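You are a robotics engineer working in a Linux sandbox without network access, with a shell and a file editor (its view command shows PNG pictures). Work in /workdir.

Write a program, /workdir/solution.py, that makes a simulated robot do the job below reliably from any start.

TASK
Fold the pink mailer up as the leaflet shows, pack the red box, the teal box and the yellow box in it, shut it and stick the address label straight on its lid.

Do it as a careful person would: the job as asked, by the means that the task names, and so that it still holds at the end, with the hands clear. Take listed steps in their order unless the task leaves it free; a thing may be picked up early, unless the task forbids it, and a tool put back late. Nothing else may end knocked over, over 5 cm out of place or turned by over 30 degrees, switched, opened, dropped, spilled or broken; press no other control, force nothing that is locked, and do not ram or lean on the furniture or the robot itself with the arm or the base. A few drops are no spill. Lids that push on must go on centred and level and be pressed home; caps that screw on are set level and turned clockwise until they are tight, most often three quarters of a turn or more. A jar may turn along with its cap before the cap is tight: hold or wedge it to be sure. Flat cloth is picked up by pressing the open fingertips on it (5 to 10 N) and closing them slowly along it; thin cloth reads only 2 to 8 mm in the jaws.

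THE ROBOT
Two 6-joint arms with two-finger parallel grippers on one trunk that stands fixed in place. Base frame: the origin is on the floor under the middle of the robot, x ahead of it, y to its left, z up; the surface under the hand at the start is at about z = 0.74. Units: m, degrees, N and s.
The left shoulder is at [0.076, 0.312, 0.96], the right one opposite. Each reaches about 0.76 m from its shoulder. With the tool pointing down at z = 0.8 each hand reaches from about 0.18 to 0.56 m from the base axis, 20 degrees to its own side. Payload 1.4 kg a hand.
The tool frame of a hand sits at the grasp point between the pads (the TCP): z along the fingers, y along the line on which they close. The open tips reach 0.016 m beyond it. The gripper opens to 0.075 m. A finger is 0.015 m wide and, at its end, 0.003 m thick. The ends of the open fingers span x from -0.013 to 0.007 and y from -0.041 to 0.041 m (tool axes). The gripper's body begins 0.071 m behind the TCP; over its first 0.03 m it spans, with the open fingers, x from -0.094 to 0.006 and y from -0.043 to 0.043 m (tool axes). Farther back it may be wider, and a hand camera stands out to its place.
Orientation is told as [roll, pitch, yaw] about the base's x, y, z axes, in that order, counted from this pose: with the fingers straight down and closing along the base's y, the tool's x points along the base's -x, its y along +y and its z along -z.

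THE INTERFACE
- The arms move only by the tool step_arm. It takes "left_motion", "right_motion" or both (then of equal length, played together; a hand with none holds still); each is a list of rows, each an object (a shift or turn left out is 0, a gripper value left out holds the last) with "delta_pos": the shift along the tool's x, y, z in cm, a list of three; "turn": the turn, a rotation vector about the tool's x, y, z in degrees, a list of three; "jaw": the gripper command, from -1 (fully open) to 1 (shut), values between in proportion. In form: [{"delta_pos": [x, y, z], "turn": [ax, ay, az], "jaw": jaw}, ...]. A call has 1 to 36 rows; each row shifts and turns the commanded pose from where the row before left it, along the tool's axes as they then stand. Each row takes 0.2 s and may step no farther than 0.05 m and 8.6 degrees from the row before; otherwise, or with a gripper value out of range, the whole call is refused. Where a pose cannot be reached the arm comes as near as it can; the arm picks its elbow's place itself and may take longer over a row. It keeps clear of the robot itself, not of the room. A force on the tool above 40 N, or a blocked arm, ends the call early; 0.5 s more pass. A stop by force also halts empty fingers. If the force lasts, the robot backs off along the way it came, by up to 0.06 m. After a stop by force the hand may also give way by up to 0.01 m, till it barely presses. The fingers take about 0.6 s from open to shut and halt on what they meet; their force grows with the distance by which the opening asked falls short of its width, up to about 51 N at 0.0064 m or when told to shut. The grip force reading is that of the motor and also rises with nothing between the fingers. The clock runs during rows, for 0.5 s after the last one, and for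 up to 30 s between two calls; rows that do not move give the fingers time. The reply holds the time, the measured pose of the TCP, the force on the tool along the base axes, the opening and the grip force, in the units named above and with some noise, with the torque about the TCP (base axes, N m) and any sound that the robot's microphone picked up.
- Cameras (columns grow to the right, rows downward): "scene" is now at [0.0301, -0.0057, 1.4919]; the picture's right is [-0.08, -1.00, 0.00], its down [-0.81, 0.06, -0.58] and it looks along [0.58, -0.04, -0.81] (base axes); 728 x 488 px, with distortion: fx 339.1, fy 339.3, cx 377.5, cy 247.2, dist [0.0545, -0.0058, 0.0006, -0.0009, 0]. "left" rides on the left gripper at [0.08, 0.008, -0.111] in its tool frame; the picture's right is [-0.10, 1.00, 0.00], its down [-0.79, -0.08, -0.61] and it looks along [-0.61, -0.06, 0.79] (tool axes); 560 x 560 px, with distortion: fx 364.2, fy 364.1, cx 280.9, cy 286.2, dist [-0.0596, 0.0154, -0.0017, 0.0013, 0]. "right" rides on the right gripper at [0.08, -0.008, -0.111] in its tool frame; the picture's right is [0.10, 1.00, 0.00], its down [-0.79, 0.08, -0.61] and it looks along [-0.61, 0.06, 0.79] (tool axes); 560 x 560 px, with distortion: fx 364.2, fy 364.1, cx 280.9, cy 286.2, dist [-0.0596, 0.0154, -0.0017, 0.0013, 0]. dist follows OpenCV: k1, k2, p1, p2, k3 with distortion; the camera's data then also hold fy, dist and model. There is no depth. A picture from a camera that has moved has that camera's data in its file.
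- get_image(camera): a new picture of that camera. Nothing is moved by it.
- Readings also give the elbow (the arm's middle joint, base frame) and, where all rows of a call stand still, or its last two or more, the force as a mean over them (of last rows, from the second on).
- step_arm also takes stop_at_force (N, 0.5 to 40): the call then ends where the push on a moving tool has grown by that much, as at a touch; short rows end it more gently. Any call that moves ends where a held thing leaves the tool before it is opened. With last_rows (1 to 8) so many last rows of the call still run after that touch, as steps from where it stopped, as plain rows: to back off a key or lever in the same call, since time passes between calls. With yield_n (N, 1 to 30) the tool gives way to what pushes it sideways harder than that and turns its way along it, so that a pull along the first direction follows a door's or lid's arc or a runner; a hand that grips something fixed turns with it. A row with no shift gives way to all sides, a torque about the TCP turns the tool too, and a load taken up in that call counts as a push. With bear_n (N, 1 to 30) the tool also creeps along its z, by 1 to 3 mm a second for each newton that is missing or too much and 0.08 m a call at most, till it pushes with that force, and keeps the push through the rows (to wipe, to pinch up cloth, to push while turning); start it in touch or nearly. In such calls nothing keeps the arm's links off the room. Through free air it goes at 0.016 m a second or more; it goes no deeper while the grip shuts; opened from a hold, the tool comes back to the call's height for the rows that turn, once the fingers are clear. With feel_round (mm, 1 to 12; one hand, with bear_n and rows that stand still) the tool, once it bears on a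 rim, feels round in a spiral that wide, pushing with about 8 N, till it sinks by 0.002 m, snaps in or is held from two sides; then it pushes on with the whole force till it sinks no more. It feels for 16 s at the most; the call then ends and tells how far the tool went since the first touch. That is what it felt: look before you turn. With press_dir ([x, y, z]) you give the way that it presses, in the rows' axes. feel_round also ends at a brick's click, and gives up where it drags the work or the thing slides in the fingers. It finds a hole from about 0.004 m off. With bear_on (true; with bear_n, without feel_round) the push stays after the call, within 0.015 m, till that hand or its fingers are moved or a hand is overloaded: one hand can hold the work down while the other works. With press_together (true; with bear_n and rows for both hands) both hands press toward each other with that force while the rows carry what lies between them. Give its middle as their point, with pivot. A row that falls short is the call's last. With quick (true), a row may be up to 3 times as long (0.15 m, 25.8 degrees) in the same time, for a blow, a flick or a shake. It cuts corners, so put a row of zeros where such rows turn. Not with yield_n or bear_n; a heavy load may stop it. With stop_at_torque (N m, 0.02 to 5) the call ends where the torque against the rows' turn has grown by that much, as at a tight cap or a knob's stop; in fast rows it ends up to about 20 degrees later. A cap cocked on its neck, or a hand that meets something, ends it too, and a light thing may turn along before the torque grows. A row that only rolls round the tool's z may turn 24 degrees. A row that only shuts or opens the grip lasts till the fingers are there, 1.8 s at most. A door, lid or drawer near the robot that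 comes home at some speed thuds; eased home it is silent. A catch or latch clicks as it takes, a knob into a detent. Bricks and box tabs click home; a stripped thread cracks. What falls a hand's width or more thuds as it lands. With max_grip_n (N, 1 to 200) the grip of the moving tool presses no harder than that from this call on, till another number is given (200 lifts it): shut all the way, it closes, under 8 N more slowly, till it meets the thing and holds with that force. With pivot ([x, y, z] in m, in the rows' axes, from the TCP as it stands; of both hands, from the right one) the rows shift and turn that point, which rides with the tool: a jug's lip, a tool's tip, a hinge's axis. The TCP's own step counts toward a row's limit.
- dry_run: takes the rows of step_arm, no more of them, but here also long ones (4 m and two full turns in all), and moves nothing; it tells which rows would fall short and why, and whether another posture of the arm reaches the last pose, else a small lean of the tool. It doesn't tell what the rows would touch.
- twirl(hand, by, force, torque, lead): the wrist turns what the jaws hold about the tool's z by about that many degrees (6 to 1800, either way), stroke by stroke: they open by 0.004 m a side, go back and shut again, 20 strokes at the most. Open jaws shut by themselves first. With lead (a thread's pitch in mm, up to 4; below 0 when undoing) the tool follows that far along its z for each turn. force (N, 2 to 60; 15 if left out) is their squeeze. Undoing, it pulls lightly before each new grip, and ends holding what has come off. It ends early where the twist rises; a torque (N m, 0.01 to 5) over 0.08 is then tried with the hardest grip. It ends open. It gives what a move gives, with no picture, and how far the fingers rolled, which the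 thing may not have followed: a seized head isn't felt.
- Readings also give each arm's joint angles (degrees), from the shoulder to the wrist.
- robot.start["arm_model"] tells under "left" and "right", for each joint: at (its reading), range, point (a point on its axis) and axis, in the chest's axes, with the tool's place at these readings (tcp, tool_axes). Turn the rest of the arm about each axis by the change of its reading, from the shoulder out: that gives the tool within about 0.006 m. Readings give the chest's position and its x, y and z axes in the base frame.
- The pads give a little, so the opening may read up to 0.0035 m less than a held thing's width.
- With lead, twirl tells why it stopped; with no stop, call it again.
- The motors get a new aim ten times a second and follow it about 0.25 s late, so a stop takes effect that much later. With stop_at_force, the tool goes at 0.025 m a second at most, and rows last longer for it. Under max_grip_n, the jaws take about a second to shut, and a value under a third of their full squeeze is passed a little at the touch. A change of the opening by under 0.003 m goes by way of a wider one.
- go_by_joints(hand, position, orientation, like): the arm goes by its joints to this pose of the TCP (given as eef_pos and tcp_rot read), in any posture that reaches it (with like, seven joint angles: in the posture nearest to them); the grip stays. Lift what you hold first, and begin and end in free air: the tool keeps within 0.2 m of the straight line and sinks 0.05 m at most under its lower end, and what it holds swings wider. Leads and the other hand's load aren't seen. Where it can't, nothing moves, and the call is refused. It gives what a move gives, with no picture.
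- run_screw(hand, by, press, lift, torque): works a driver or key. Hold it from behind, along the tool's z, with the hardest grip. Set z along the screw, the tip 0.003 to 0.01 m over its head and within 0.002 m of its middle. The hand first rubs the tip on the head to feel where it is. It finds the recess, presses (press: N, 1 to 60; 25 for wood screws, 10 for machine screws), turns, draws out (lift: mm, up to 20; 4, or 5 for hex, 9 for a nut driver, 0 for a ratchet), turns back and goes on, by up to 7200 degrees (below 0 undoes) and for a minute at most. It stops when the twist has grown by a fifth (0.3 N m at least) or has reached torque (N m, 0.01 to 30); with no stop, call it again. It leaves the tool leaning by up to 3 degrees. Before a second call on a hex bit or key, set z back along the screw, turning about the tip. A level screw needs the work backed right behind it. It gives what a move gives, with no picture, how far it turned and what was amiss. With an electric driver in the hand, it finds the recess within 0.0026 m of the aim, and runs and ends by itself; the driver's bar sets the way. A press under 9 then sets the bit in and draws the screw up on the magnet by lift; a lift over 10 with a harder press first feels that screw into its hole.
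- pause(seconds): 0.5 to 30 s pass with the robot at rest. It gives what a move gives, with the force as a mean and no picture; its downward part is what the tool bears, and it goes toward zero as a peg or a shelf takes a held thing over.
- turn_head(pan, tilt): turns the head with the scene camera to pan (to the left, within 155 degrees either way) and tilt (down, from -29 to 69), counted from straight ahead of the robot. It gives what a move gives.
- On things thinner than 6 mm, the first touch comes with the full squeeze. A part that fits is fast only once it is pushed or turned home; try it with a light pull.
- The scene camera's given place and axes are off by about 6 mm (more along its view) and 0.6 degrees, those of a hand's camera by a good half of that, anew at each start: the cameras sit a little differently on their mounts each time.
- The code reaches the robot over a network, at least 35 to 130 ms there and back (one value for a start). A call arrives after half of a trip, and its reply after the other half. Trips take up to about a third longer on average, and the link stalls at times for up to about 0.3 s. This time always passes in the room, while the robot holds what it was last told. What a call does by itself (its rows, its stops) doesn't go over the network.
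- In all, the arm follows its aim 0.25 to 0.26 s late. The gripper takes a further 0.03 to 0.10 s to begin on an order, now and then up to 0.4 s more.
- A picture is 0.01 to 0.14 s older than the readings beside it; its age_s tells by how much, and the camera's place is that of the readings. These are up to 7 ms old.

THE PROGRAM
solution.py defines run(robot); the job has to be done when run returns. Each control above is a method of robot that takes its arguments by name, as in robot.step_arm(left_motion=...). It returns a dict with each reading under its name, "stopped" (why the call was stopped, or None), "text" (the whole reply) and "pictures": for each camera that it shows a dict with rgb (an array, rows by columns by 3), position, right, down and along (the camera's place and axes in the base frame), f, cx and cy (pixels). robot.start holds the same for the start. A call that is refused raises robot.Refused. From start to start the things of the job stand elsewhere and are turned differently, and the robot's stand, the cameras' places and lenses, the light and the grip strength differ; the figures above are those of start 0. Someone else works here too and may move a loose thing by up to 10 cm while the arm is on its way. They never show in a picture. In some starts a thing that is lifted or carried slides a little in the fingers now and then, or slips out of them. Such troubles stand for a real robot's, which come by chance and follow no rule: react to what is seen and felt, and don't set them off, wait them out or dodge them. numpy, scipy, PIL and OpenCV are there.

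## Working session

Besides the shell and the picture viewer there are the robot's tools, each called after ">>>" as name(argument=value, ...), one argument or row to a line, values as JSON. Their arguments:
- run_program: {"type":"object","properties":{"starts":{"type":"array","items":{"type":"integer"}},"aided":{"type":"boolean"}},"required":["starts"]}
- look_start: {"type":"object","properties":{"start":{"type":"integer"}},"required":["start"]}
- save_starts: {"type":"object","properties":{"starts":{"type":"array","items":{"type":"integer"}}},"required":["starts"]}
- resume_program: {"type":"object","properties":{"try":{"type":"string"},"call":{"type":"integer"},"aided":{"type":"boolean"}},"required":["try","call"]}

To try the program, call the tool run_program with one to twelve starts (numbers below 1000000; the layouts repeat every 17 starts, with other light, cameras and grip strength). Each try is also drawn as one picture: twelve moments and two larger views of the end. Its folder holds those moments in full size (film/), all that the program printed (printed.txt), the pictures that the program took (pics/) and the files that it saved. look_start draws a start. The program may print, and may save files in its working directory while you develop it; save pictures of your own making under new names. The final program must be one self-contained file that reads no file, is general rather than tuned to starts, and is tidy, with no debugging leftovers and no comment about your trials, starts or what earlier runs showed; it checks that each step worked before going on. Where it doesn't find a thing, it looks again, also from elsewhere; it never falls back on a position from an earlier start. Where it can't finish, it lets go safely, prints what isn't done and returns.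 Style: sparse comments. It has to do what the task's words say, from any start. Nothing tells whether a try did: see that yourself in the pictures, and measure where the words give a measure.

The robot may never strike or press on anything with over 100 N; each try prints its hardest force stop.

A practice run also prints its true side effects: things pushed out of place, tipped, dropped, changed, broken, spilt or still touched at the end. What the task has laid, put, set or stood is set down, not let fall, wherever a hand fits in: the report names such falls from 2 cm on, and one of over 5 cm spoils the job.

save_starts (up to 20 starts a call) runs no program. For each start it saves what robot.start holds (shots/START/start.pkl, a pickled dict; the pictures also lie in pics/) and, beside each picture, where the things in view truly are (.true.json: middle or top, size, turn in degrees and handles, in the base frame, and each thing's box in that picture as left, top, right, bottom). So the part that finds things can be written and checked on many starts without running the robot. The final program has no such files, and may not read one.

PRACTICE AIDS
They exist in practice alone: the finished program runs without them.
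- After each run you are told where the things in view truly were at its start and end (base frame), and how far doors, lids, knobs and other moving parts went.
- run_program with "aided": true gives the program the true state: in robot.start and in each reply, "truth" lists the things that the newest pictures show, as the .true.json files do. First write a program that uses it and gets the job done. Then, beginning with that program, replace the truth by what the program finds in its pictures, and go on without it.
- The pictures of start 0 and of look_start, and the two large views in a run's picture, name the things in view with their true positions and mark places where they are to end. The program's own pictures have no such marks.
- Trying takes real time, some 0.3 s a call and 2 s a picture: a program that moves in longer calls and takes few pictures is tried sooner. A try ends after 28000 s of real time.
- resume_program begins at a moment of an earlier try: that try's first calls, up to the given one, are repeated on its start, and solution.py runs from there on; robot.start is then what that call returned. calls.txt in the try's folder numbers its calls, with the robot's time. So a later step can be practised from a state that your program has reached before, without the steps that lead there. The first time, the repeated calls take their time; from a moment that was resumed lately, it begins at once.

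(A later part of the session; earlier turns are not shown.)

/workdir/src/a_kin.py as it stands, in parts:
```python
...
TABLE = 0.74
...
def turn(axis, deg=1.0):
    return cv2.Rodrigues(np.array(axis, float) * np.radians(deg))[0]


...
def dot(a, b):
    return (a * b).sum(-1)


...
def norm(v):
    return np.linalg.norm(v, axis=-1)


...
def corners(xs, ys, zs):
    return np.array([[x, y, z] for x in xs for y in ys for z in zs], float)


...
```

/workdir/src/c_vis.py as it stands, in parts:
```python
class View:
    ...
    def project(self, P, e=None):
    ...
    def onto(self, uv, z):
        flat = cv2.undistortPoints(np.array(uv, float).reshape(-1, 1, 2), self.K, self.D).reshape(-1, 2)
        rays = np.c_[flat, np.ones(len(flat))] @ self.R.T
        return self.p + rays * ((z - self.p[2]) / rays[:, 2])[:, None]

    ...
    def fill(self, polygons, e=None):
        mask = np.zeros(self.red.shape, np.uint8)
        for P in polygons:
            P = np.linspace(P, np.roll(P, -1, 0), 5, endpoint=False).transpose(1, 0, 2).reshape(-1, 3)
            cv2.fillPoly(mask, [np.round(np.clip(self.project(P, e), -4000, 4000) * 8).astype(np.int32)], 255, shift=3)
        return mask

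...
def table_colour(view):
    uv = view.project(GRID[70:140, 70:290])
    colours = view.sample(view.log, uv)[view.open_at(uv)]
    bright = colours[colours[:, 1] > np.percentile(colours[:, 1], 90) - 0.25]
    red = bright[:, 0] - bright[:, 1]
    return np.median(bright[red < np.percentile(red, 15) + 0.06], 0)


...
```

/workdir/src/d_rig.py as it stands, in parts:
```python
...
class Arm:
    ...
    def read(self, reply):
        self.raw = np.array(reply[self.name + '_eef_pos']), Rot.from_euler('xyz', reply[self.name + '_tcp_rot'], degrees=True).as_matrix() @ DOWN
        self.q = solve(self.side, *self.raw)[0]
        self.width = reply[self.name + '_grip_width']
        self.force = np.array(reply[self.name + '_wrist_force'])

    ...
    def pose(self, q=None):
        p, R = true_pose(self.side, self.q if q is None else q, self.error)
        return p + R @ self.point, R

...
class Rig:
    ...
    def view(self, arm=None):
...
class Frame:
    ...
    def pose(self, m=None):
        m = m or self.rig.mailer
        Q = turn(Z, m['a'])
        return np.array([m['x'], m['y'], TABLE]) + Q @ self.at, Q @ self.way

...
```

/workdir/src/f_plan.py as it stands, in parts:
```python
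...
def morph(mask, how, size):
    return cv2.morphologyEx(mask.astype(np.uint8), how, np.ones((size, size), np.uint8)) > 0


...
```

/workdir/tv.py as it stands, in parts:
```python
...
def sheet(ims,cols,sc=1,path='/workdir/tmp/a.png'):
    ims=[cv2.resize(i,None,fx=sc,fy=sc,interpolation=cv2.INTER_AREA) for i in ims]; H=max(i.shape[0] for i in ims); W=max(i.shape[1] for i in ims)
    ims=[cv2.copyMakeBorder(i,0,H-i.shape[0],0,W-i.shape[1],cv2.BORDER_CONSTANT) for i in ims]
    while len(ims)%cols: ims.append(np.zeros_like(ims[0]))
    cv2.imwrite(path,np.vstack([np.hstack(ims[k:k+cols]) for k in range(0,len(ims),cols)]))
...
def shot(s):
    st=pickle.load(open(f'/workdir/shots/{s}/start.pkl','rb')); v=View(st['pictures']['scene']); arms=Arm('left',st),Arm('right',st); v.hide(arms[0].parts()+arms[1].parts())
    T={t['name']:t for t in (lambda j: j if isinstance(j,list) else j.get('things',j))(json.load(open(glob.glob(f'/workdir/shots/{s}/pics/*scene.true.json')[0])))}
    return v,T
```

>>> resume_program(
  try="061_start11",
  call=178,
  aided=true,
)

```text
start 11: the program ran to its end; ended at 410 s after 69 calls; force stops 0; side effects: none; picture: runs/065_start11/film.png
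truly, at the start (base frame, m): pink mailer middle [0.423, 0.003, 0.741], turned -123.0 degrees; red box middle [0.363, 0.278, 0.759], turned 95.0 degrees; pink mailer inside top [0.426, 0.001, 0.742], turned -123.0 degrees; teal box middle [0.447, 0.285, 0.76], turned 95.0 degrees; yellow box middle [0.532, 0.292, 0.759], turned 95.0 degrees; address label middle [0.436, -0.399, 0.815], turned -88.0 degrees; pink mailer right front ear middle [0.289, -0.045, 0.741], turned to -0.0 degrees (shut 90.0, open 0.0); pink mailer right wall top middle [0.337, -0.127, 0.741], turned to 0.0 degrees (shut 90.0, open 0.0); pink mailer right outer wall middle [0.356, -0.099, 0.741], turned to -0.0 degrees (shut 90.0, open 0.0); pink mailer right inner wall middle [0.319, -0.154, 0.741], turned to 0.0 degrees (shut 90.0, open 0.0); pink mailer front wall middle [0.351, 0.051, 0.741], turned to 0.0 degrees (shut 90.0, open 0.0); pink mailer right back ear middle [0.432, -0.139, 0.741], turned to 0.0 degrees (shut 90.0, open 0.0); pink mailer back wall middle [0.496, -0.045, 0.741], turned to -0.0 degrees (shut 90.0, open 0.0); pink mailer left front ear middle [0.414, 0.144, 0.741], turned to -0.0 degrees (shut 90.0, open 0.0); pink mailer right lid wing middle [0.51, -0.181, 0.741], turned to 0.0 degrees (shut 90.0, open 0.0); pink mailer left outer wall middle [0.49, 0.105, 0.741], turned to -0.0 degrees (shut 90.0, open 0.0)
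truly, at the end (base frame, m): pink mailer middle [0.406, -0.037, 0.741], turned -88.0 degrees; red box middle [0.363, 0.278, 0.759], turned 95.0 degrees; pink mailer inside top [0.41, -0.037, 0.742], turned -88.0 degrees; teal box middle [0.447, 0.285, 0.76], turned 95.0 degrees; yellow box middle [0.532, 0.292, 0.759], turned 95.0 degrees; address label middle [0.436, -0.399, 0.815], turned -88.0 degrees; purple gift board middle [0.447, 0.285, 0.745], turned 95.0 degrees; label feeder middle [0.479, -0.398, 0.777], turned -88.0 degrees; pink mailer left wall top middle [0.403, 0.052, 0.803], turned to 89.2 degrees (shut 90.0, open 0.0); pink mailer left lid wing middle [0.476, 0.071, 0.858], turned to -1.0 degrees (shut 90.0, open 0.0); pink mailer left front ear middle [0.372, 0.05, 0.771], turned to 89.5 degrees (shut 90.0, open 0.0); pink mailer left outer wall middle [0.403, 0.054, 0.772], turned to 89.5 degrees (shut 90.0, open 0.0); pink mailer left inner wall middle [0.403, 0.049, 0.773], turned to 90.2 degrees (shut 90.0, open 0.0); pink mailer left back ear middle [0.437, 0.052, 0.772], turned to 89.5 degrees (shut 90.0, open 0.0); yellow polishing cloth middle [0.59, 0.477, 0.757], its own corners [[0.492, 0.499, 0.741], [0.532, 0.48, 0.742], [0.667, 0.432, 0.741], [0.653, 0.562, 0.741]], 27% lying open; pink mailer front wall middle [0.35, -0.039, 0.772], turned to 89.4 degrees (shut 90.0, open 0.0)
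truly, parts that move: pink mailer right front ear turns from 90 (shut) to 0 (open) degrees: -0 at the start, -0 to 90 on the way, 89.5 at the end; pink mailer right wall top turns from 90 (shut) to 0 (open) degrees: 0 at the start, 0 to 102.9 on the way, 91.7 at the end; pink mailer right outer wall turns from 90 (shut) to 0 (open) degrees: -0 at the start, -0 to 90.4 on the way, 89.6 at the end; pink mailer right inner wall turns from 90 (shut) to 0 (open) degrees: 0 at the start, -0.1 to 99.2 on the way, 87.6 at the end; pink mailer front wall turns from 90 (shut) to 0 (open) degrees: 0 at the start, 0 to 90.2 on the way, 89.4 at the end; pink mailer right back ear turns from 90 (shut) to 0 (open) degrees: 0 at the start, 0 to 90.1 on the way, 89.5 at the end; pink mailer back wall turns from 90 (shut) to 0 (open) degrees: -0 at the start, -0 to 88.8 on the way, 85.9 at the end; pink mailer left front ear turns from 90 (shut) to 0 (open) degrees: -0 at the start, -0 to 90 on the way, 89.5 at the end
 ROW90 RWT84
sq       r c [-16 -88 9] d [0 3 3] w 7.9 F [0 1 1] | M409,-35,2 FW90 LBE85 LFE80 LOW7 RBE90 RFE90 RIW94 ROW90 RWT86
off      r c [-16 -88 85] d [0 1 0] w 24.8 F [0 0 -2] | M409,-35,2 FW90 LBE85 LFE80 LOW7 RBE90 RFE90 RIW93 ROW90 RWT86
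   look 47 [4.8 4.7 0.2] B88 LID-10 F-2 93 0.52
   >> ['heard: click, click']
top      r c [0 -87 63] d [-4 -1 -3] w 0 F [1 0 13] | M409,-35,2 BW86 FW90 LFE80 LID-9 RBE90 RFE90 RIW88 ROW90 RWT92
   look 48 [2.8 5.1 0.4] B86 LID-9 F-1 397 0.99
== side_r: call 217 t 363.7 view 48 M409,-36,2 FW90 LBE85 LFE80 LOW6
   ways (np.int64(0), np.int64(4)) 12
   look 49 [-2.3 0.3 0.7] B87 LID-10 F-1 101 0.64
take     r c [-58 -55 32] d [-1 -1 0] w 1.3 F [-1 -1 -1] | M406,-35,2/1 BW86 FW90 LFE80 LID-9 RBE90 RFE90 RIW88 ROW90 RWT92
   look 50 [-0.7 -1.6 -0.7] B86 LID-10 F-1 135 0.79
rolled   r c [-58 -68 42] d [-1 0 -1] w 1.3 F [1 1 -1] | M403,-40,2/20 BW86 FW90 RBE90 RFE90 RIW88 ROW90 RWT92
side     l c [-15 83 40] d [2 -5 5] w 55.4 F [-2 1 1] | M406,-37,1/1 FW89 LBE90 LFE90 LIW12 LOW90 LWT96 RFE90 RIW88 ROW90 RWT92
side     l c [-16 81 28] d [4 -6 7] w 35.6 F [-2 1 0] | M406,-37,1/1 FW89 LBE90 LFE90 LIW32 LOW89 LWT100 RFE90 RIW88 ROW90 RWT92
side     l c [-16 84 8] d [4 -5 6] w 28.6 F [-1 0 2] | M406,-38,1/1 FW90 LBE90 LFE90 LIW59 LOW89 LWT100 RFE90 RIW88 ROW90 RWT92
   >> ['stopped in row 3 (left hand): the held thing left the tool; the commanded pose is now the measured one']
sq       l c [-12 84 13] d [0 0 0] w 16 F [-1 1 0] | M406,-39,1/1 FW90 LBE89 LFE90 LIW92 LOW89 LWT80 RFE90 RIW88 ROW90 RWT92
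   >> ['stopped in row 3 (left hand): the held thing left the tool; the commanded pose is now the measured one']
sq       l c [-12 86 13] d [0 0 0] w 7.9 F [0 0 1] | M406,-39,1/1 FW90 LBE90 LFE90 LIW104 LOW90 LWT74 RFE90 RIW88 ROW90 RWT92
sq       l c [-16 88 9] d [4 -1 4] w 5.6 F [1 -1 0] | M407,-38,2/1 FW90 LBE90 LFE90 LIW108 LOW90 LWT72 RFE90 RIW88 ROW90 RWT92
sq       l c [-16 88 9] d [2 -1 3] w 8.6 F [0 0 -1] | M406,-37,2/1 FW89 LBE90 LFE90 LIW100 LOW90 LWT79 RFE90 RIW88 ROW90 RWT92
off      l c [-16 88 85] d [1 2 1] w 24.7 F [0 0 -1] | M406,-37,2/1 FW89 LBE90 LFE90 LIW100 LOW90 LWT80 RFE90 RIW88 ROW90 RWT92
   look 51 [1.1 -2.7 1.3] B87 LID-8 F-1 116 0.66
   >> ['heard: click, click']
top      l c [0 87 63] d [-3 0 -1] w 0 F [1 -1 15] | M406,-37,2 BW86 FW89 LBE90 LFE90 LIW90 LOW90 LWT89 LID-8
   look 52 [-1.5 3.9 -1.1] B86 LID-9 F-1 506 0.88
== side_l: call 249 t 410.2 view 52 M406,-37,2 FW89 LBE90 LFE90 LIW90 LOW90 LWT89
```

```bash
cd /workdir && cat src/c_vis.py; python3 - <<'P'
exec(open('tv.py').read())
for s in range(17):
    v,T=shot(s)
    f=lambda n: (f"{T[n]['centre'][0]*1000:.0f},{T[n]['centre'][1]*1000:.0f},{T[n]['yaw']:.0f} "+'x'.join(f'{k*1000:.0f}' for k in T[n]['size'])) if n in T else '-'
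    print(s,'|'.join(f(n) for n in ('red box','teal box','yellow box','address label','label feeder')))
P
```

```text
class View:
    """A picture with the pose of its camera. An error e shifts that by e[:3] and turns it by e[3:]."""

    def __init__(self, pic):
        self.rgb = pic['rgb']
        self.K = np.array([[pic['f'], 0, pic['cx']], [0, pic.get('fy', pic['f']), pic['cy']], [0, 0, 1.0]])
        self.D = np.array(pic.get('dist', [0] * 5), float)
        self.R = Rot.from_matrix(np.array([pic['right'], pic['down'], pic['along']], float).T).as_matrix()
        self.p = np.array(pic['position'], float)
        self.pivot = np.zeros(3)
        self.log = np.log(cv2.GaussianBlur(self.rgb.astype(np.float32), (0, 0), 0.7) + 3)
        self.red = self.log[..., 0] - self.log[..., 1]
        self.hidden = np.zeros(self.red.shape, np.uint8)

    def moved(self, e):
        if e is None:
            return self.p, self.R
        Q = turn(e[3:])
        return self.p + self.pivot - Q @ self.pivot + e[:3], Q @ self.R

    def project(self, P, e=None):
        p, R = self.moved(e)
        C = (np.reshape(P, (-1, 3)) - p) @ R
        x, y = (C[:, :2] / np.maximum(C[:, 2:], 0.01)).T
        r = np.minimum(x * x + y * y, 2.2)
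        k1, k2, p1, p2, k3 = self.D
        bent = np.c_[x * k + 2 * p1 * x * y + p2 * (r + 2 * x * x), y * k + p1 * (r + 2 * y * y) + 2 * p2 * x * y]
        return (bent * self.K[[0, 1], [0, 1]] + self.K[:2, 2]).reshape(np.shape(P)[:-1] + (2,))

    def onto(self, uv, z):
        flat = cv2.undistortPoints(np.array(uv, float).reshape(-1, 1, 2), self.K, self.D).reshape(-1, 2)
        rays = np.c_[flat, np.ones(len(flat))] @ self.R.T
        return self.p + rays * ((z - self.p[2]) / rays[:, 2])[:, None]

    @staticmethod
    def sample(img, uv):
        uv = np.asarray(uv, np.float32)
        grid = uv[:, None] if uv.ndim == 2 else uv
        out = cv2.remap(img, grid[..., 0], grid[..., 1], cv2.INTER_LINEAR, borderMode=cv2.BORDER_REPLICATE)
        return out.reshape(uv.shape[:-1] + img.shape[2:])

    def open_at(self, uv):
        h, w = self.red.shape
        return (uv > 2).all(-1) & (uv < [w - 3, h - 3]).all(-1) & (self.sample(self.hidden, uv) == 0)

    def fill(self, polygons, e=None):
        mask = np.zeros(self.red.shape, np.uint8)
        for P in polygons:
            P = np.linspace(P, np.roll(P, -1, 0), 5, endpoint=False).transpose(1, 0, 2).reshape(-1, 3)
            cv2.fillPoly(mask, [np.round(np.clip(self.project(P, e), -4000, 4000) * 8).astype(np.int32)], 255, shift=3)
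        return mask

    def hide(self, parts):
        for P in parts:
            P = P[(P - self.p) @ self.R[:, 2] > 0.02]
            if len(P) > 2:
                cv2.fillConvexPoly(self.hidden, cv2.convexHull(np.clip(self.project(P), -4000, 4000).astype(np.int32)), 255)
        self.hidden = cv2.dilate(self.hidden, np.ones((7, 7), np.uint8))


def silhouette(view, state, e=None):
    """Rim points of the mailer that should stand out against the room: index, pixel, outward normal."""
    P, along = rim(state)
    uv = view.project(P, e)
    n = (view.project(P + along * 0.001, e) - uv)[:, ::-1] * [1, -1]
    n /= norm(n)[:, None] + 1e-9
    mask = view.fill(outlines(state), e)
    ahead, behind = (np.max([view.sample(mask, uv + n * s * k) for k in (2.5, 5)], 0) > 127 for s in (1, -1))
    n[ahead] *= -1
    i = np.flatnonzero((ahead != behind) & view.open_at(uv) & ((P - view.p) @ view.R[:, 2] > 0.03))
    return i, uv[i], n[i]


def find_edges(view, uv, n, reach):
    """How far along n the picture goes from pink to something bright that is not pink."""
    t = np.arange(-reach - 3, reach + 4.0)
    line = uv[:, None] + n[:, None] * t[:, None]
    red, light, seen = view.sample(view.red, line), view.sample(view.log[..., 0], line), view.open_at(line)
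    slope = red[:, 2:-4] - red[:, 4:-2]
    gain = light[:, 6:] - light[:, :-6]
    least = np.where(light[:, 6:] > np.log(250), 0.06, 0.11)
    ok = (red[:, :-6] - red[:, 6:] > least) & (gain > -0.3) & (gain < 0.9) & seen[:, 6:] & seen[:, :-6]
    score = np.where(ok, slope, 0) * np.exp(-0.8 * (t[3:-3] / reach) ** 2)
    r, k = np.arange(len(uv)), score.argmax(1)
    a, b, c = (slope[r, np.clip(k + d, 0, 2 * reach)] for d in (-1, 0, 1))
    return k - reach + np.clip((a - c) / (2 * np.minimum(a - 2 * b + c, -1e-6)), -0.5, 0.5), score[r, k] > 0.006


class Fit:
    """Fits the values named in `free` (name: how far it may be off) and the camera's error to the silhouette."""

    def __init__(self, view, state, free, camera, reaches=(24, 16, 10, 6, 4)):
        self.start, self.keys = dict(state), list(free)
        self.scale = np.array(list(free.values()) + [camera[0]] * 3 + [camera[1]] * 3)
        self.state, self.e, self.count, self.share = dict(state), np.zeros(6), 0, 0.0
        x = np.zeros(len(self.scale))
        for reach in reaches:
            i, uv, n = silhouette(view, *self.unpack(x))
            if len(i) < 15:
                return
            d, ok = find_edges(view, uv, n, reach)
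            if ok.sum() < 15:
                return
            i, n, goal = i[ok], n[ok], (uv + n * d[:, None])[ok]

            def miss(x):
                state, e = self.unpack(x)
                return ((view.project(rim(state)[0][i], e) - goal) * n).sum(1)
            r = miss(x)
            J = np.array([miss(x + 0.01 * u) - r for u in np.eye(len(x))]).T / 0.01
            step = np.zeros(len(x))
            for part in (0.5, 0.3, 0.2, 0.2):
                soft = max(part * reach, 1.5)
                w = (1 + ((r + J @ step) / soft) ** 2) ** -2 / (1.5 + 0.4 * soft) ** 2
                info = J.T @ (J * w[:, None])
                step = -np.linalg.solve(info + np.eye(len(x)), J.T @ (w * r) + x)
            x = x + step
        self.state, self.e = self.unpack(x)
        self.info = info / np.outer(self.scale, self.scale)
        self.spread = dict(zip(self.keys, np.sqrt(np.diag(np.linalg.inv(info + np.eye(len(x))))) * self.scale))
        self.edges = i, goal, n, miss(x)
        self.count = (abs(self.edges[3]) < 2).sum()
        self.share = self.count / len(ok)

    def unpack(self, x):
        x = x * self.scale
        return {**self.start, **{k: self.start.get(k, 0) + d for k, d in zip(self.keys, x)}}, x[-6:]


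CELL = 0.004
GRID = np.stack(np.meshgrid(np.arange(0.0, 0.9, CELL), np.arange(-0.8, 0.7, CELL), [TABLE], indexing='ij'), -1)[:, :, 0]


def table_colour(view):
    uv = view.project(GRID[70:140, 70:290])
    colours = view.sample(view.log, uv)[view.open_at(uv)]
    bright = colours[colours[:, 1] > np.percentile(colours[:, 1], 90) - 0.25]
    red = bright[:, 0] - bright[:, 1]
    return np.median(bright[red < np.percentile(red, 15) + 0.06], 0)


def pinkness(view):
    """1 where the picture shows the mailer's pink, -1 where it does not, 0 where the robot is in the way."""
    r, g, b = np.moveaxis(view.log - table_colour(view), -1, 0)
    pink = (r - g > 0.13) & (r - g < 0.45) & (r > -0.75) & (b - g > -0.12) & (b - g < 0.45 * (r - g) + 0.03)
    return (np.where(pink, 1, -1) * (view.hidden == 0)).astype(np.float32)


def locate(view, state, angles, radius):
    """Slides the mailer's silhouette over the pink of a scene picture, to within `radius` of its last place."""
    uv = view.project(GRID)
    votes = np.maximum(view.sample(pinkness(view), uv), -0.7) * view.open_at(uv)
    pad = int(radius / CELL)
    votes = cv2.copyMakeBorder(votes, pad, pad, pad, pad, cv2.BORDER_CONSTANT, value=0)
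    best = (-np.inf, state)
    for a in angles:
        shape = (view.sample(view.fill(outlines({**state, 'a': a})), uv) / 255).astype(np.float32)
        _, score, _, (j, i) = cv2.minMaxLoc(cv2.matchTemplate(votes, shape, cv2.TM_CCORR))
        if score > best[0]:
            best = (score, {**state, 'x': state['x'] + (i - pad) * CELL, 'y': state['y'] + (j - pad) * CELL, 'a': wrap(a)})
    return best[1]


def unfold(view, state, free):
    """Tries the creases that may be far off one by one, for the silhouette that covers the pink best."""
    votes, start = pinkness(view), state
    for name in 2 * [name for name in NAMES if free.get(name, 0) >= 6]:
        offs = np.linspace(-4, 4, 17)
        tries = [{**state, name: start.get(name, 0) + free[name] * k} for k in offs]
        state = tries[np.argmax([votes[view.fill(outlines(s)) > 0].sum() for s in tries] - 3 * offs ** 2)]
    return state
0 594,277,-89 100x40x18|509,276,-89 50x50x20|424,275,-89 55x45x18|445,-393,-78 50x80x0|-
1 489,211,-87 100x40x18|404,207,-87 50x50x20|319,203,-87 55x45x18|387,-503,-103 50x80x0|-
2 375,336,79 100x40x18|458,320,79 50x50x20|541,303,79 55x45x18|432,-351,-75 50x80x0|-
3 354,74,111 100x40x18|433,105,111 50x50x20|512,136,111 55x45x18|422,-557,-69 50x80x0|-
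4 379,272,87 100x40x18|463,267,87 50x50x20|548,262,87 55x45x18|398,-380,-82 50x80x0|-
5 524,158,-91 100x40x18|439,160,-91 50x50x20|354,161,-91 55x45x18|467,-480,-98 50x80x0|-
6 485,149,88 100x40x18|570,146,88 50x50x20|655,144,88 55x45x18|383,-497,-77 50x80x0|-
7 529,121,-91 100x40x18|444,123,-91 50x50x20|359,125,-91 55x45x18|365,-507,-122 50x80x0|-
8 575,201,-78 100x40x18|492,183,-78 50x50x20|408,166,-78 55x45x18|518,-495,-97 50x80x0|-
9 289,187,160 100x40x18|318,267,160 50x50x20|347,347,160 55x45x18|392,-471,-122 50x80x0|-
10 506,323,-109 100x40x18|425,351,-109 50x50x20|345,378,-109 55x45x18|462,-295,-72 50x80x0|-
11 363,278,95 100x40x18|447,285,95 50x50x20|532,292,95 55x45x18|436,-399,-88 50x80x0|-
12 440,131,-105 100x40x18|358,154,-105 50x50x20|276,177,-105 55x45x18|309,-462,-119 50x80x0|-
13 301,133,100 100x40x18|385,148,100 50x50x20|468,164,100 55x45x18|384,-503,-126 50x80x0|-
14 366,179,-167 100x40x18|347,261,-167 50x50x20|327,344,-167 55x45x18|404,-510,-96 50x80x0|-
15 677,189,-104 100x40x18|595,209,-104 50x50x20|512,229,-104 55x45x18|-|-
16 402,182,94 100x40x18|487,187,94 50x50x20|572,193,94 55x45x18|387,-444,-104 50x80x0|-
```

```bash
cd /workdir && cat src/e_cal.py plan.py fake.py col.py; python3 - <<'P'
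exec(open('tv.py').read())
ims=[]
for s in (0,2,4,6,9,10,12,13,14,15,16,3):
    v,T=shot(s); c=v.project(np.array(T['teal box']['centre'])).astype(int); im=cv2.copyMakeBorder(v.rgb[:,:,::-1],150,150,150,150,0)
    ims.append(im[c[1]+50:c[1]+250,c[0]+40:c[0]+260])
sheet(ims,6,1.15)
P
```

```text
FLAT = {'x': 0.02, 'y': 0.02, 'a': 5}


def find_blank(rig):
    view = rig.view()
    fit = Fit(view, locate(view, rig.mailer, range(0, 360, 6), 0.3), FLAT, (0.006, 0.5), (10, 6, 4, 4))
    if fit.share < 0.7 or fit.count < 100:
        raise Trouble('the flat mailer was not found')
    view.p, view.R = view.moved(fit.e)
    rig.mailer, rig.scene_error, rig.table = fit.state, rig.scene_error + fit.e, survey(view, fit.state)


def lookouts(rig, arm, view):
    """Varied poses from which the hand's camera sees much of the blank's outline."""
    chance = np.random.RandomState(0)
    edge = rim(rig.mailer)[0][silhouette(rig.view(), rig.mailer)[0]]
    inward = bearing(edge.mean(0) - shoulder(arm.side))
    out = []
    for heading, back, aside in ((0, 10, 0), (45, 0, 25), (85, 15, 0), (70, 40, -10), (0, 40, 15), (-70, 35, 10), (-85, 5, 0), (-45, 10, -30), (0, 5, -20)):
        R = turn(Z, inward) @ tool(heading, -back, aside)
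        best = (40, None)
        for tip in chance.uniform([0.28, -0.2, 0.82], [0.52, 0.2, 0.86], (150, 3)) + [0, rig.mailer['y'], 0]:
            body = np.vstack(hand_parts(0)) @ R.T + tip - R @ TIP
            if body[:, 0].max() > 0.6 or body[:, 0].min() < 0.2 or arm.room(tip, R) < 10 or tip[1] * arm.side < -0.2:
                continue
            view.p, view.R = tip + R @ (view.mount[0] - TIP), R @ view.mount[1]
            near = edge[((edge - view.p) @ view.R[:, 2] > 0.05) & (norm(edge - view.p) < 0.4)]
            near = near[view.open_at(view.project(near))] if len(near) else near
            if len(near) > 40:
                score = len(near) * np.linalg.svd(near - near.mean(0))[1][1] ** 0.5 * chance.uniform(1, 1.3)
                best = max(best, (score, tip), key=lambda b: b[0])
        if best[1] is not None:
            out.append((best[1], R))
    return out


def fit_arm(arm, seen):
    def misses(x):
        out = [x]
        for q, mount, pivot, p, R, weight in seen:
            mp, mR = arm.camera(q, mount, x * ARM_ERROR)
            r = weight @ np.r_[mp + mR @ pivot - p - R @ pivot, turn_of(mR @ R.T)]
            out.append(r / (1 + r @ r / 25) ** 0.4)
        return np.concatenate(out)
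    return least_squares(misses, arm.error / ARM_ERROR, max_nfev=12).x * ARM_ERROR


def calibrate(rig, arm):
    """Finds the arm's errors by looking at the flat blank from several sides."""
    seen, slips = [], []
    for tip, R in lookouts(rig, arm, rig.view(arm)):
        try:
            rig.move({arm: [(tip, R, SHUT)]}, speed=0.18, spin=35)
        except Stop:
            continue
        slips.append((arm.lead, arm.q - arm.want))
        view = rig.view(arm)
        reaches = (24, 16, 10, 6, 4) if len(seen) > 2 else (64, 48, 36, 24, 16, 10, 6, 4)
        fit = Fit(view, rig.mailer, {}, (0.012, 4) if len(seen) < 3 else (0.006, 1.5), reaches)
        if fit.share > 0.7 and fit.count > 50:
            noise = np.linalg.inv(fit.info + np.diag([1e3] * 3 + [0.01] * 3)) + np.diag([0.0008] * 3 + [0.15] * 3) ** 2
            seen.append((arm.q, view.mount, view.pivot @ view.R, *view.moved(fit.e), np.linalg.inv(np.linalg.cholesky(noise))))
            arm.error = fit_arm(arm, seen)
    if len(seen) < 5:
        raise Trouble(f'the {arm.name} arm could not be calibrated')
    lead, miss = np.array(slips).transpose(1, 0, 2)
    spread = lead - lead.mean(0)
    arm.lag = arm.lag - (spread * miss).sum(0) / ((spread ** 2).sum(0) + 2)
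    note('cal', arm.name, len(seen))
    park(rig, arm)
exec(open('/workdir/fake.py').read())
LEAF=[(.82,.28),(.72,.19),(.76,.23),(.74,.205),(.71,.19),(.79,.228),(.685,.19),(.68,.19),(.79,.28),(.67,.19),(.76,.225),(.755,.225),(.64,.19),(.69,.2),(.72,.2),(.74,.215),(.675,.19)]
LAY="0: .481,-.059,-25|.509,.276,90|.445,-.393,-78; 1: .379,-.101,-36|.404,.207,90|.387,-.503,-103; 2: .495,.086,-100|.458,.32,80|.432,-.351,-75; 3: .494,-.256,114|.433,.105,110|.422,-.557,-69; 4: .356,-.003,14|.463,.267,87|.398,-.38,-82; 5: .427,-.176,-20|.439,.16,90|.467,-.48,-98; 6: .328,-.182,-9|.57,.146,90|.383,-.497,-77; 7: .344,-.25,-21|.444,.123,90|.365,-.507,-122; 8: .443,-.156,28|.492,.183,100|.518,-.495,-97; 9: .345,-.153,-16|.318,.267,160|.392,-.471,-122; 10: .449,.056,38|.425,.351,72|.462,-.295,-72; 11: .423,.003,-33|.447,.285,95|.436,-.399,-88; 12: .298,-.154,15|.358,.154,78|.309,-.462,-119; 13: .332,-.24,37|.385,.148,100|.384,-.503,-126; 14: .376,-.178,2|.347,.261,13|.404,-.51,-96; 15: .394,-.113,-2|.595,.209,76|.43,-.518,-83; 16: .419,-.205,102|.487,.187,90|.387,-.444,-104"
LAY=[[np.array(eval(p)) for p in l.split(':')[1].split('|')] for l in LAY.split(';')]
def layout(s):
    p,R=np.array([.23,.33,.976]),tool(0); rig=Rig(Fake([dict(name='left',sent=(p,R),width=0),dict(name='right',sent=(p*[1,-1,1],R),width=0)],False))
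    m,b,f=LAY[s]; rig.mailer=dict(zip('xya',m))
    def box(c,a,h): q=(GRID[...,:2]-c)@turn(Z,a)[:2,:2]; return (abs(q)<h).all(-1)
    fc=f[:2]+unit(f[2]+90)[:2]*0.035; fm=np.any([box(fc+(fc-[.03,0])*k,f[2],[.06,.06]) for k in (0,.05,.11)],0)
    rig.table=Table(LEAF[s][1],[(.035,box(b[:2],b[2],[.065,.135])),(.08,fm),(.3,GRID[...,0]>LEAF[s][0])]); return rig
def tryjobs(rig,*jobs):
    here=place_of(rig.mailer); sc=margins(jobs[0],here[None]).max()
    if sc>9: return f'stay{sc:3.0f}'
    g=best_place(rig,jobs); sp=slide(rig,g)[1]; rig.mailer.update(zip('xya',g)); return f'({sc:.0f})>{g[0]*1000:.0f},{g[1]*1000:.0f},{g[2]:.0f} m{margins(jobs[0],g[None]).max():.0f} s{sp:.0f}'
def why(way,place):
    tips,Q=spread(way.tips,np.array([place],float)); R=Q[0]@way.axes; q,st=solve(way.arm.side,tips[0]-R@TIP,R)
    m=np.minimum(q-LOW,HIGH-q)
    print(way.arm.name,way.frame.flip,way.frame.at[:2],' '.join(f"{'s' if s+5<x.min() else x.argmin()}:{min(s+5,x.min()):.0f}" for x,s in zip(m,st)), 'tot',way.margin(np.array([place],float)).round())
def amap(rig,job,amin=-180):
    P=corners(np.arange(0.29,0.5,0.015),np.arange(-0.32,0.13,0.02),np.arange(-180,180,10)); ok=standing(rig,P)>8; P=P[ok]; sc=margins(job,P).max((1,2))
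    print(' | '.join(f"{a}: {sc[k].max():.0f}@{P[k][sc[k].argmax()][0]*1000:.0f},{P[k][sc[k].argmax()][1]*1000:.0f} n{(sc[k]>9).sum()}" for a in range(-180,180,10) for k in [P[:,2]==a] if k.any() and sc[k].max()>0))
exec(open('/workdir/tv.py').read())
def note(*a): print(*a)
class Fake:
    def __init__(s,arms,verbose=True): s.P={a['name']:list(a['sent']) for a in arms}; s.W={a['name']:a['width'] for a in arms}; s.start=s.reply(); s.verbose=verbose
    def reply(s):
        r={'stopped':None,'text':''}
        for n,(p,R) in s.P.items(): r.update({n+'_eef_pos':p,n+'_tcp_rot':Rot.from_matrix(R@DOWN).as_euler('xyz',degrees=True),n+'_grip_width':s.W[n],n+'_wrist_force':[0,0,0]})
        return r
    def step_arm(s,**k):
        for n in s.P:
            for i,row in enumerate(k.get(n+'_motion',[])):
                p,R=s.P[n]; s.P[n]=[p+R@row['delta_pos']/100,R@turn(row['turn'])]; s.W[n]=(1-row['jaw'])/2*OPEN
                if s.verbose==n: print(n,i+1,(s.P[n][0]*1000).round(),solve(1 if n=='left' else -1,*s.P[n])[0].round(1))
        return s.reply()
def fake(run,stage,verbose=False):
    st=[pickle.loads(v) for v in pickle.load(open(glob.glob(f'/workdir/runs/{run}*/state.pkl')[0],'rb')).values()]
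    name,d,arms=[x for x in st if x[0]==stage][0]; rig=Rig(Fake(arms,verbose)); rig.__dict__.update(d); rig.table=Table.__new__(Table); rig.table.__dict__.update(d['table'])
    for a,x in zip(rig.arms,arms): a.__dict__.update(x)
    return rig
exec(open('/workdir/plan.py').read())
from scipy.spatial import ConvexHull
from functools import lru_cache
def _grid(name):
    sh=np.array(PANELS[name][3],np.float32); lo,hi=sh.min(0),sh.max(0)
    g=[(u,v) for u in np.arange(lo[0],hi[0],8) for v in np.arange(lo[1],hi[1],8) if cv2.pointPolygonTest(sh,(float(u),float(v)),False)>0]
    e=[a+(b-a)*k for a,b in zip(sh,np.roll(sh,-1,0)) for k in np.arange(0,1,4/max(4,norm(b-a)))]
    return np.c_[np.array(g+e),np.zeros(len(g)+len(e))]/1000
GR={n:_grid(n) for n in NAMES}
def cloud(st,names=None):
    F=frames({**st,**HOME}); return {n:(GR[n]@F[n][0].T+F[n][1]-TABLE*Z)*1000 for n in names or NAMES}
@lru_cache(None)
def hulls(w): return [(np.unique(ConvexHull((P-TIP)*1000).equations.round(5),axis=0),(P-TIP)*1000) for P in hand_parts(w)]
PN=['tipA','tipB','midA','midB','rootA','rootB','body','motor','cam','strut']
def dist(P,tip,R,w=0,each=False):
    L=(P-tip)@R; d=np.array([(L@E[:,:3].T+E[:,3]).max(1).min() for E,_ in hulls(w)]); return d if each else d.min()
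def floor(tip,R,w=0): return min((V@R.T+tip)[:,2].min() for _,V in hulls(w)[2:])
def report(st,pt,w=0,lim=12,skip=('base',)):
    tip=np.array(pt[:3],float); R=tool(*pt[3]); out=[]
    for n,P in cloud(st).items():
        if n in skip or P[:,2].max()<3: continue
        d=dist(P,tip,R,w,True)
        if d.min()<lim: out.append(f'{n}:{PN[d.argmin()]}{d.min():.0f}')
    return f'floor{floor(tip,R,w):.0f} '+' '.join(out)
def onpanel(st,name,u,v,off):
    R,t=frames({**st,**HOME})[name]; return (R@np.array([u,v,off])/1000+t-TABLE*Z)*1000
_arm=layout(11).left
def reach(tip,R,place): 
    Q=turn(Z,place[2]); return _arm.room(np.array([place[0],place[1],TABLE])+Q@np.array(tip)/1000,Q@R)
@lru_cache(None)
def skin(w):
    out=[]
    for _,V in hulls(w):
        for s in ConvexHull(V).simplices:
            a,b,c=V[s]; n=int(max(norm(a-b),norm(a-c),norm(b-c))/14)+1
            out+=[a+(b-a)*i/n+(c-a)*j/n for i in range(n+1) for j in range(n+1-i)]
    return np.unique((np.array(out)/6).round(),axis=0)*6
def hand(tip,R,w=0): return skin(w)@R.T+tip
```

View /workdir/tmp/a.png

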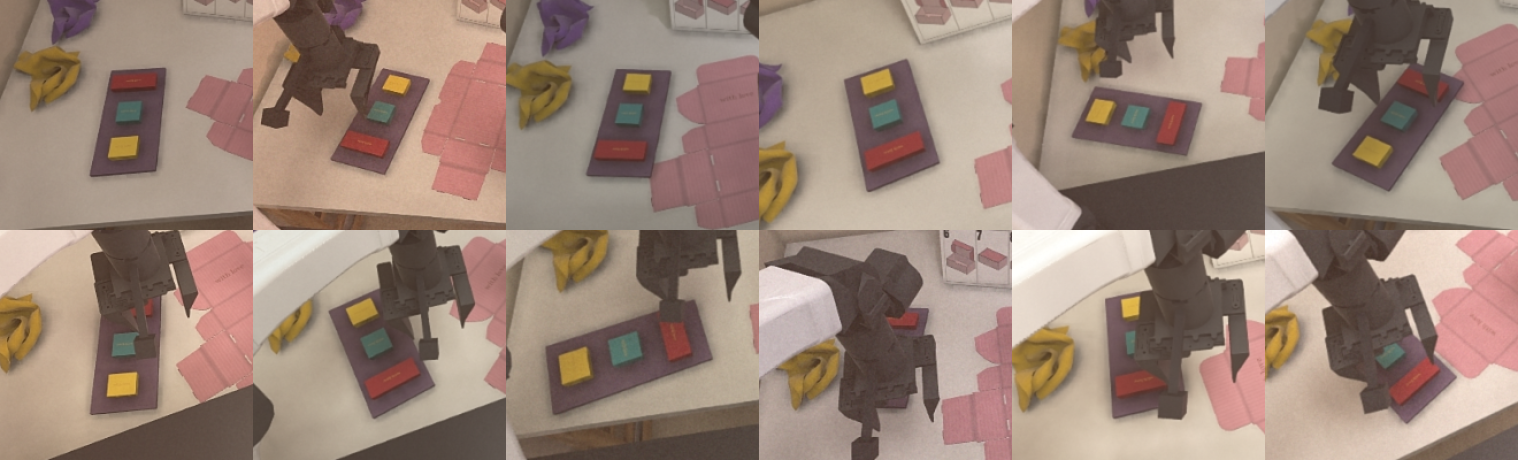

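```bash
cd /workdir && cat > src/j_pack.py <<'P'


GOODS = {'teal': np.array([0.05, 0.05, 0.02]), 'yellow': np.array([0.055, 0.045, 0.018]), 'red': np.array([0.1, 0.04, 0.018])}
BOARD, FLOOR = 0.01, 0.0016


def blobs(view, mask, least):
    """The outlines of a mask's larger parts: each filled, and as points where nothing hides it."""
    mask = morph(morph(mask & (view.hidden == 0), cv2.MORPH_OPEN, 3), cv2.MORPH_CLOSE, 5)
    near = cv2.dilate(cv2.copyMakeBorder(view.hidden[1:-1, 1:-1], 1, 1, 1, 1, cv2.BORDER_CONSTANT, value=255), np.ones((5, 5), np.uint8))
    found = cv2.findContours(mask.astype(np.uint8), cv2.RETR_EXTERNAL, cv2.CHAIN_APPROX_NONE)[0]
    for line in sorted(found, key=cv2.contourArea, reverse=True)[:6]:
        edge = line[near[line[:, 0, 1], line[:, 0, 0]] == 0, 0]
        if cv2.contourArea(line) > least and len(edge) > 20:
            yield cv2.drawContours(np.zeros_like(near), [line], 0, 1, -1) > 0, edge[::1 + len(edge) // 120].astype(float)


def fit_cuboid(view, blob, size, pose, start):
    """Fits the values for pose(values) to a blob. Gives the share by which the two overlap, and the values."""
    region, edge = blob

    def hull(x):
        centre, R = pose(x)
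        uv = view.project(corners(*np.outer(size, [-0.5, 0.5])) @ R.T + centre)
        return uv[cv2.convexHull(uv.astype(np.float32), returnPoints=False)[:, 0]]

    def miss(x):
        P = hull(x)
        n = (np.roll(P, -1, 0) - P)[:, ::-1] * [1, -1]
        return np.r_[dot(edge[:, None] - P, n / (norm(n)[:, None] + 1e-9)).max(1) + 0.5, 0.03 * (x - start)]
    x = least_squares(miss, start, loss='soft_l1', max_nfev=20).x
    shape = cv2.fillConvexPoly(np.zeros_like(view.hidden), np.round(hull(x) * 8).astype(np.int32), 1, shift=3) > view.hidden
    return (shape & region).sum() / (shape | region).sum(), x


def tinted(view, name):
    r, g, b = np.moveaxis(view.log - view.white, -1, 0)
    return {'teal': (r - g < -0.12) & (b - g > -0.2), 'yellow': (b - g < -0.33) & (r - g < 0.38), 'red': (r - g > 0.47) & (abs(b - g) < 0.25)}[name]


def see_box(view, name, levels=(BOARD, 0)):
    """The place of a box that lies flat, on the board or lower, or None."""
    size, best = GOODS[name], (0.72, None)
    for blob in blobs(view, tinted(view, name), 120):
        for level in levels:
            z = TABLE + level + size[2] / 2
            centre, _, a = cv2.minAreaRect((view.onto(blob[1], z)[:, :2] * 1000).astype(np.float32))
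            if not (0.12 < centre[0] / 1000 < 0.8 and 0.3 < blob[0].sum() / view.fill([corners(*np.outer([*size[:2], 0], [-0.5, 0.5]))[[0, 2, 6, 4]] + [*np.divide(centre, 1000), z]]).astype(bool).sum() < 3):
                continue
            for turned in (0, 45, 90, 135):
                share, x = fit_cuboid(view, blob, size, lambda x: (np.r_[x[:2] / 1000, z], turn(Z, x[2])), np.r_[centre, a + turned])
                if share > best[0]:
                    best = (share, {'x': x[0] / 1000, 'y': x[1] / 1000, 'a': x[2], 'level': level, 'share': share})
    return best[1]
P
python3 - <<'P'
exec(open('tv.py').read())
for s in range(17):
    v,T=shot(s); v.white=table_colour(v); out=[]
    for n in GOODS:
        t0=time.time(); b=see_box(v,n); t=T.get(n+' box')
        out.append(f"{n} -" if b is None else f"{n} {(b['x']-t['centre'][0])*1000:.0f},{(b['y']-t['centre'][1])*1000:.0f},{(b['a']-t['yaw']+45)%90-45 if n=='teal' else (b['a']-t['yaw']+90)%180-90:.0f} l{b['level']} s{b['share']:.2f} {time.time()-t0:.1f}s")
    print(s,' | '.join(out))
P
```

```text
0 teal 17,1,2 l0 s0.78 0.1s | yellow 13,1,-0 l0 s0.87 0.1s | red 17,1,-2 l0 s0.77 0.1s
1 teal 18,5,1 l0 s0.78 0.1s | yellow 13,4,-1 l0 s0.95 0.1s | red -
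2 teal 16,4,-5 l0 s0.74 0.1s | yellow 18,4,1 l0 s0.85 0.1s | red 11,2,0 l0 s0.83 0.1s
3 teal 80,-773,-21 l0 s0.86 0.1s | yellow - | red -
4 teal - | yellow 11,12,1 l0 s0.85 0.1s | red 8,13,-1 l0 s0.86 0.1s
5 teal 7,4,0 l0 s0.78 0.0s | yellow 9,2,-2 l0 s0.89 0.0s | red -
6 teal 16,4,1 l0 s0.78 0.1s | yellow 14,2,-1 l0 s0.85 0.1s | red 11,4,-0 l0 s0.82 0.1s
7 teal 41,-801,-8 l0.01 s0.86 0.1s | yellow - | red -
8 teal - | yellow - | red -
9 teal 4,11,0 l0 s0.83 0.1s | yellow 4,12,0 l0 s0.89 0.0s | red 3,9,1 l0 s0.83 0.0s
10 teal - | yellow 283,185,8 l0 s0.87 0.1s | red -
11 teal 13,9,-0 l0 s0.76 0.1s | yellow 12,9,0 l0 s0.84 0.1s | red 9,7,-1 l0 s0.82 0.1s
12 teal 10,3,-1 l0 s0.85 0.1s | yellow 7,6,1 l0 s0.93 0.1s | red -
13 teal 100,-805,24 l0.01 s0.80 0.1s | yellow 14,7,-1 l0 s0.86 0.0s | red 13,8,-0 l0 s0.84 0.1s
14 teal 2,17,1 l0 s0.82 0.1s | yellow 1,18,0 l0 s0.90 0.1s | red 4,13,0 l0 s0.85 0.1s
15 teal - | yellow - | red -
16 teal - | yellow - | red 17,1,4 l0 s0.85 0.1s
```

```bash
cd /workdir && python3 - <<'P'
exec(open('tv.py').read())
ims=[]
for s in range(17):
    v,T=shot(s); v.white=table_colour(v); out=[]
    for n in GOODS:
        for reg,e in blobs(v,tinted(v,n),120):
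            r,g,b=np.median((v.log-v.white)[reg],0); c=v.onto(e.mean(0),0.76)[0]; t=T.get(n+' box')
            out.append(f"{n[0]}{'*' if t and norm(c-t['centre'])<0.04 else f'({c[0]:.2f},{c[1]:.2f})'} {r-g:.2f} {b-g:.2f} {g:.1f}")
    print(s,' | '.join(out))
    if s in (3,7,13,10): ims.append(v.rgb[:,:,::-1])
sheet(ims,2,1)
P
```

```text
0 t* -0.36 0.02 -0.4 | y(0.64,0.48) 0.15 -0.61 -0.4 | y* 0.13 -0.77 -0.1 | r* 0.70 0.01 -1.0
1 t* -0.28 -0.01 -0.7 | y(0.54,0.41) 0.16 -0.59 -0.6 | y* 0.13 -0.75 -0.2
2 t* -0.28 0.00 -0.6 | y* 0.14 -0.74 -0.2 | r* 0.65 0.01 -1.1
3 t(0.50,-0.64) -0.36 0.04 -0.5 | y(0.51,0.32) 0.18 -0.65 -0.5 | r* 0.71 0.01 -1.1
4 t* -0.31 0.00 -0.5 | y(0.54,0.49) 0.16 -0.60 -0.5 | y* 0.15 -0.74 -0.2 | r* 0.70 -0.01 -1.0
5 t* -0.25 0.01 -0.6 | y(0.55,0.35) 0.14 -0.53 -0.5 | y* 0.14 -0.67 -0.2
6 t(0.49,-0.63) -0.41 0.07 -0.3 | t* -0.36 0.02 -0.4 | y(0.54,0.38) 0.15 -0.62 -0.4 | y* 0.14 -0.74 -0.2 | r* 0.69 0.02 -1.0
7 t(0.47,-0.66) -0.41 0.09 -0.3 | y(0.49,0.31) 0.15 -0.60 -0.4
8 
9 t* -0.35 0.01 -0.4 | y(0.53,0.42) 0.16 -0.56 -0.5 | y* 0.14 -0.72 -0.2 | r* 0.66 0.02 -1.0
10 t* -0.23 -0.00 -0.7 | y* 0.16 -0.67 -0.3 | y(0.62,0.58) 0.16 -0.54 -0.4
11 t* -0.35 0.02 -0.4 | y(0.59,0.49) 0.15 -0.58 -0.5 | y* 0.13 -0.73 -0.1 | r* 0.68 0.02 -1.0
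12 t(0.43,-0.62) -0.40 0.07 -0.3 | t* -0.30 0.03 -0.5 | y(0.44,0.36) 0.14 -0.59 -0.4 | y* 0.11 -0.73 -0.1
13 t* -0.25 -0.03 -0.7 | t(0.47,-0.63) -0.37 0.08 -0.4 | y* 0.16 -0.73 -0.3 | r* 0.67 0.01 -1.1
14 t* -0.33 -0.01 -0.5 | y(0.52,0.37) 0.16 -0.60 -0.5 | y* 0.16 -0.72 -0.3 | r* 0.65 -0.00 -1.0
15 y(0.51,0.37) 0.15 -0.56 -0.5
16 y(0.44,0.35) 0.16 -0.62 -0.5 | r* 0.63 -0.02 -1.1
```

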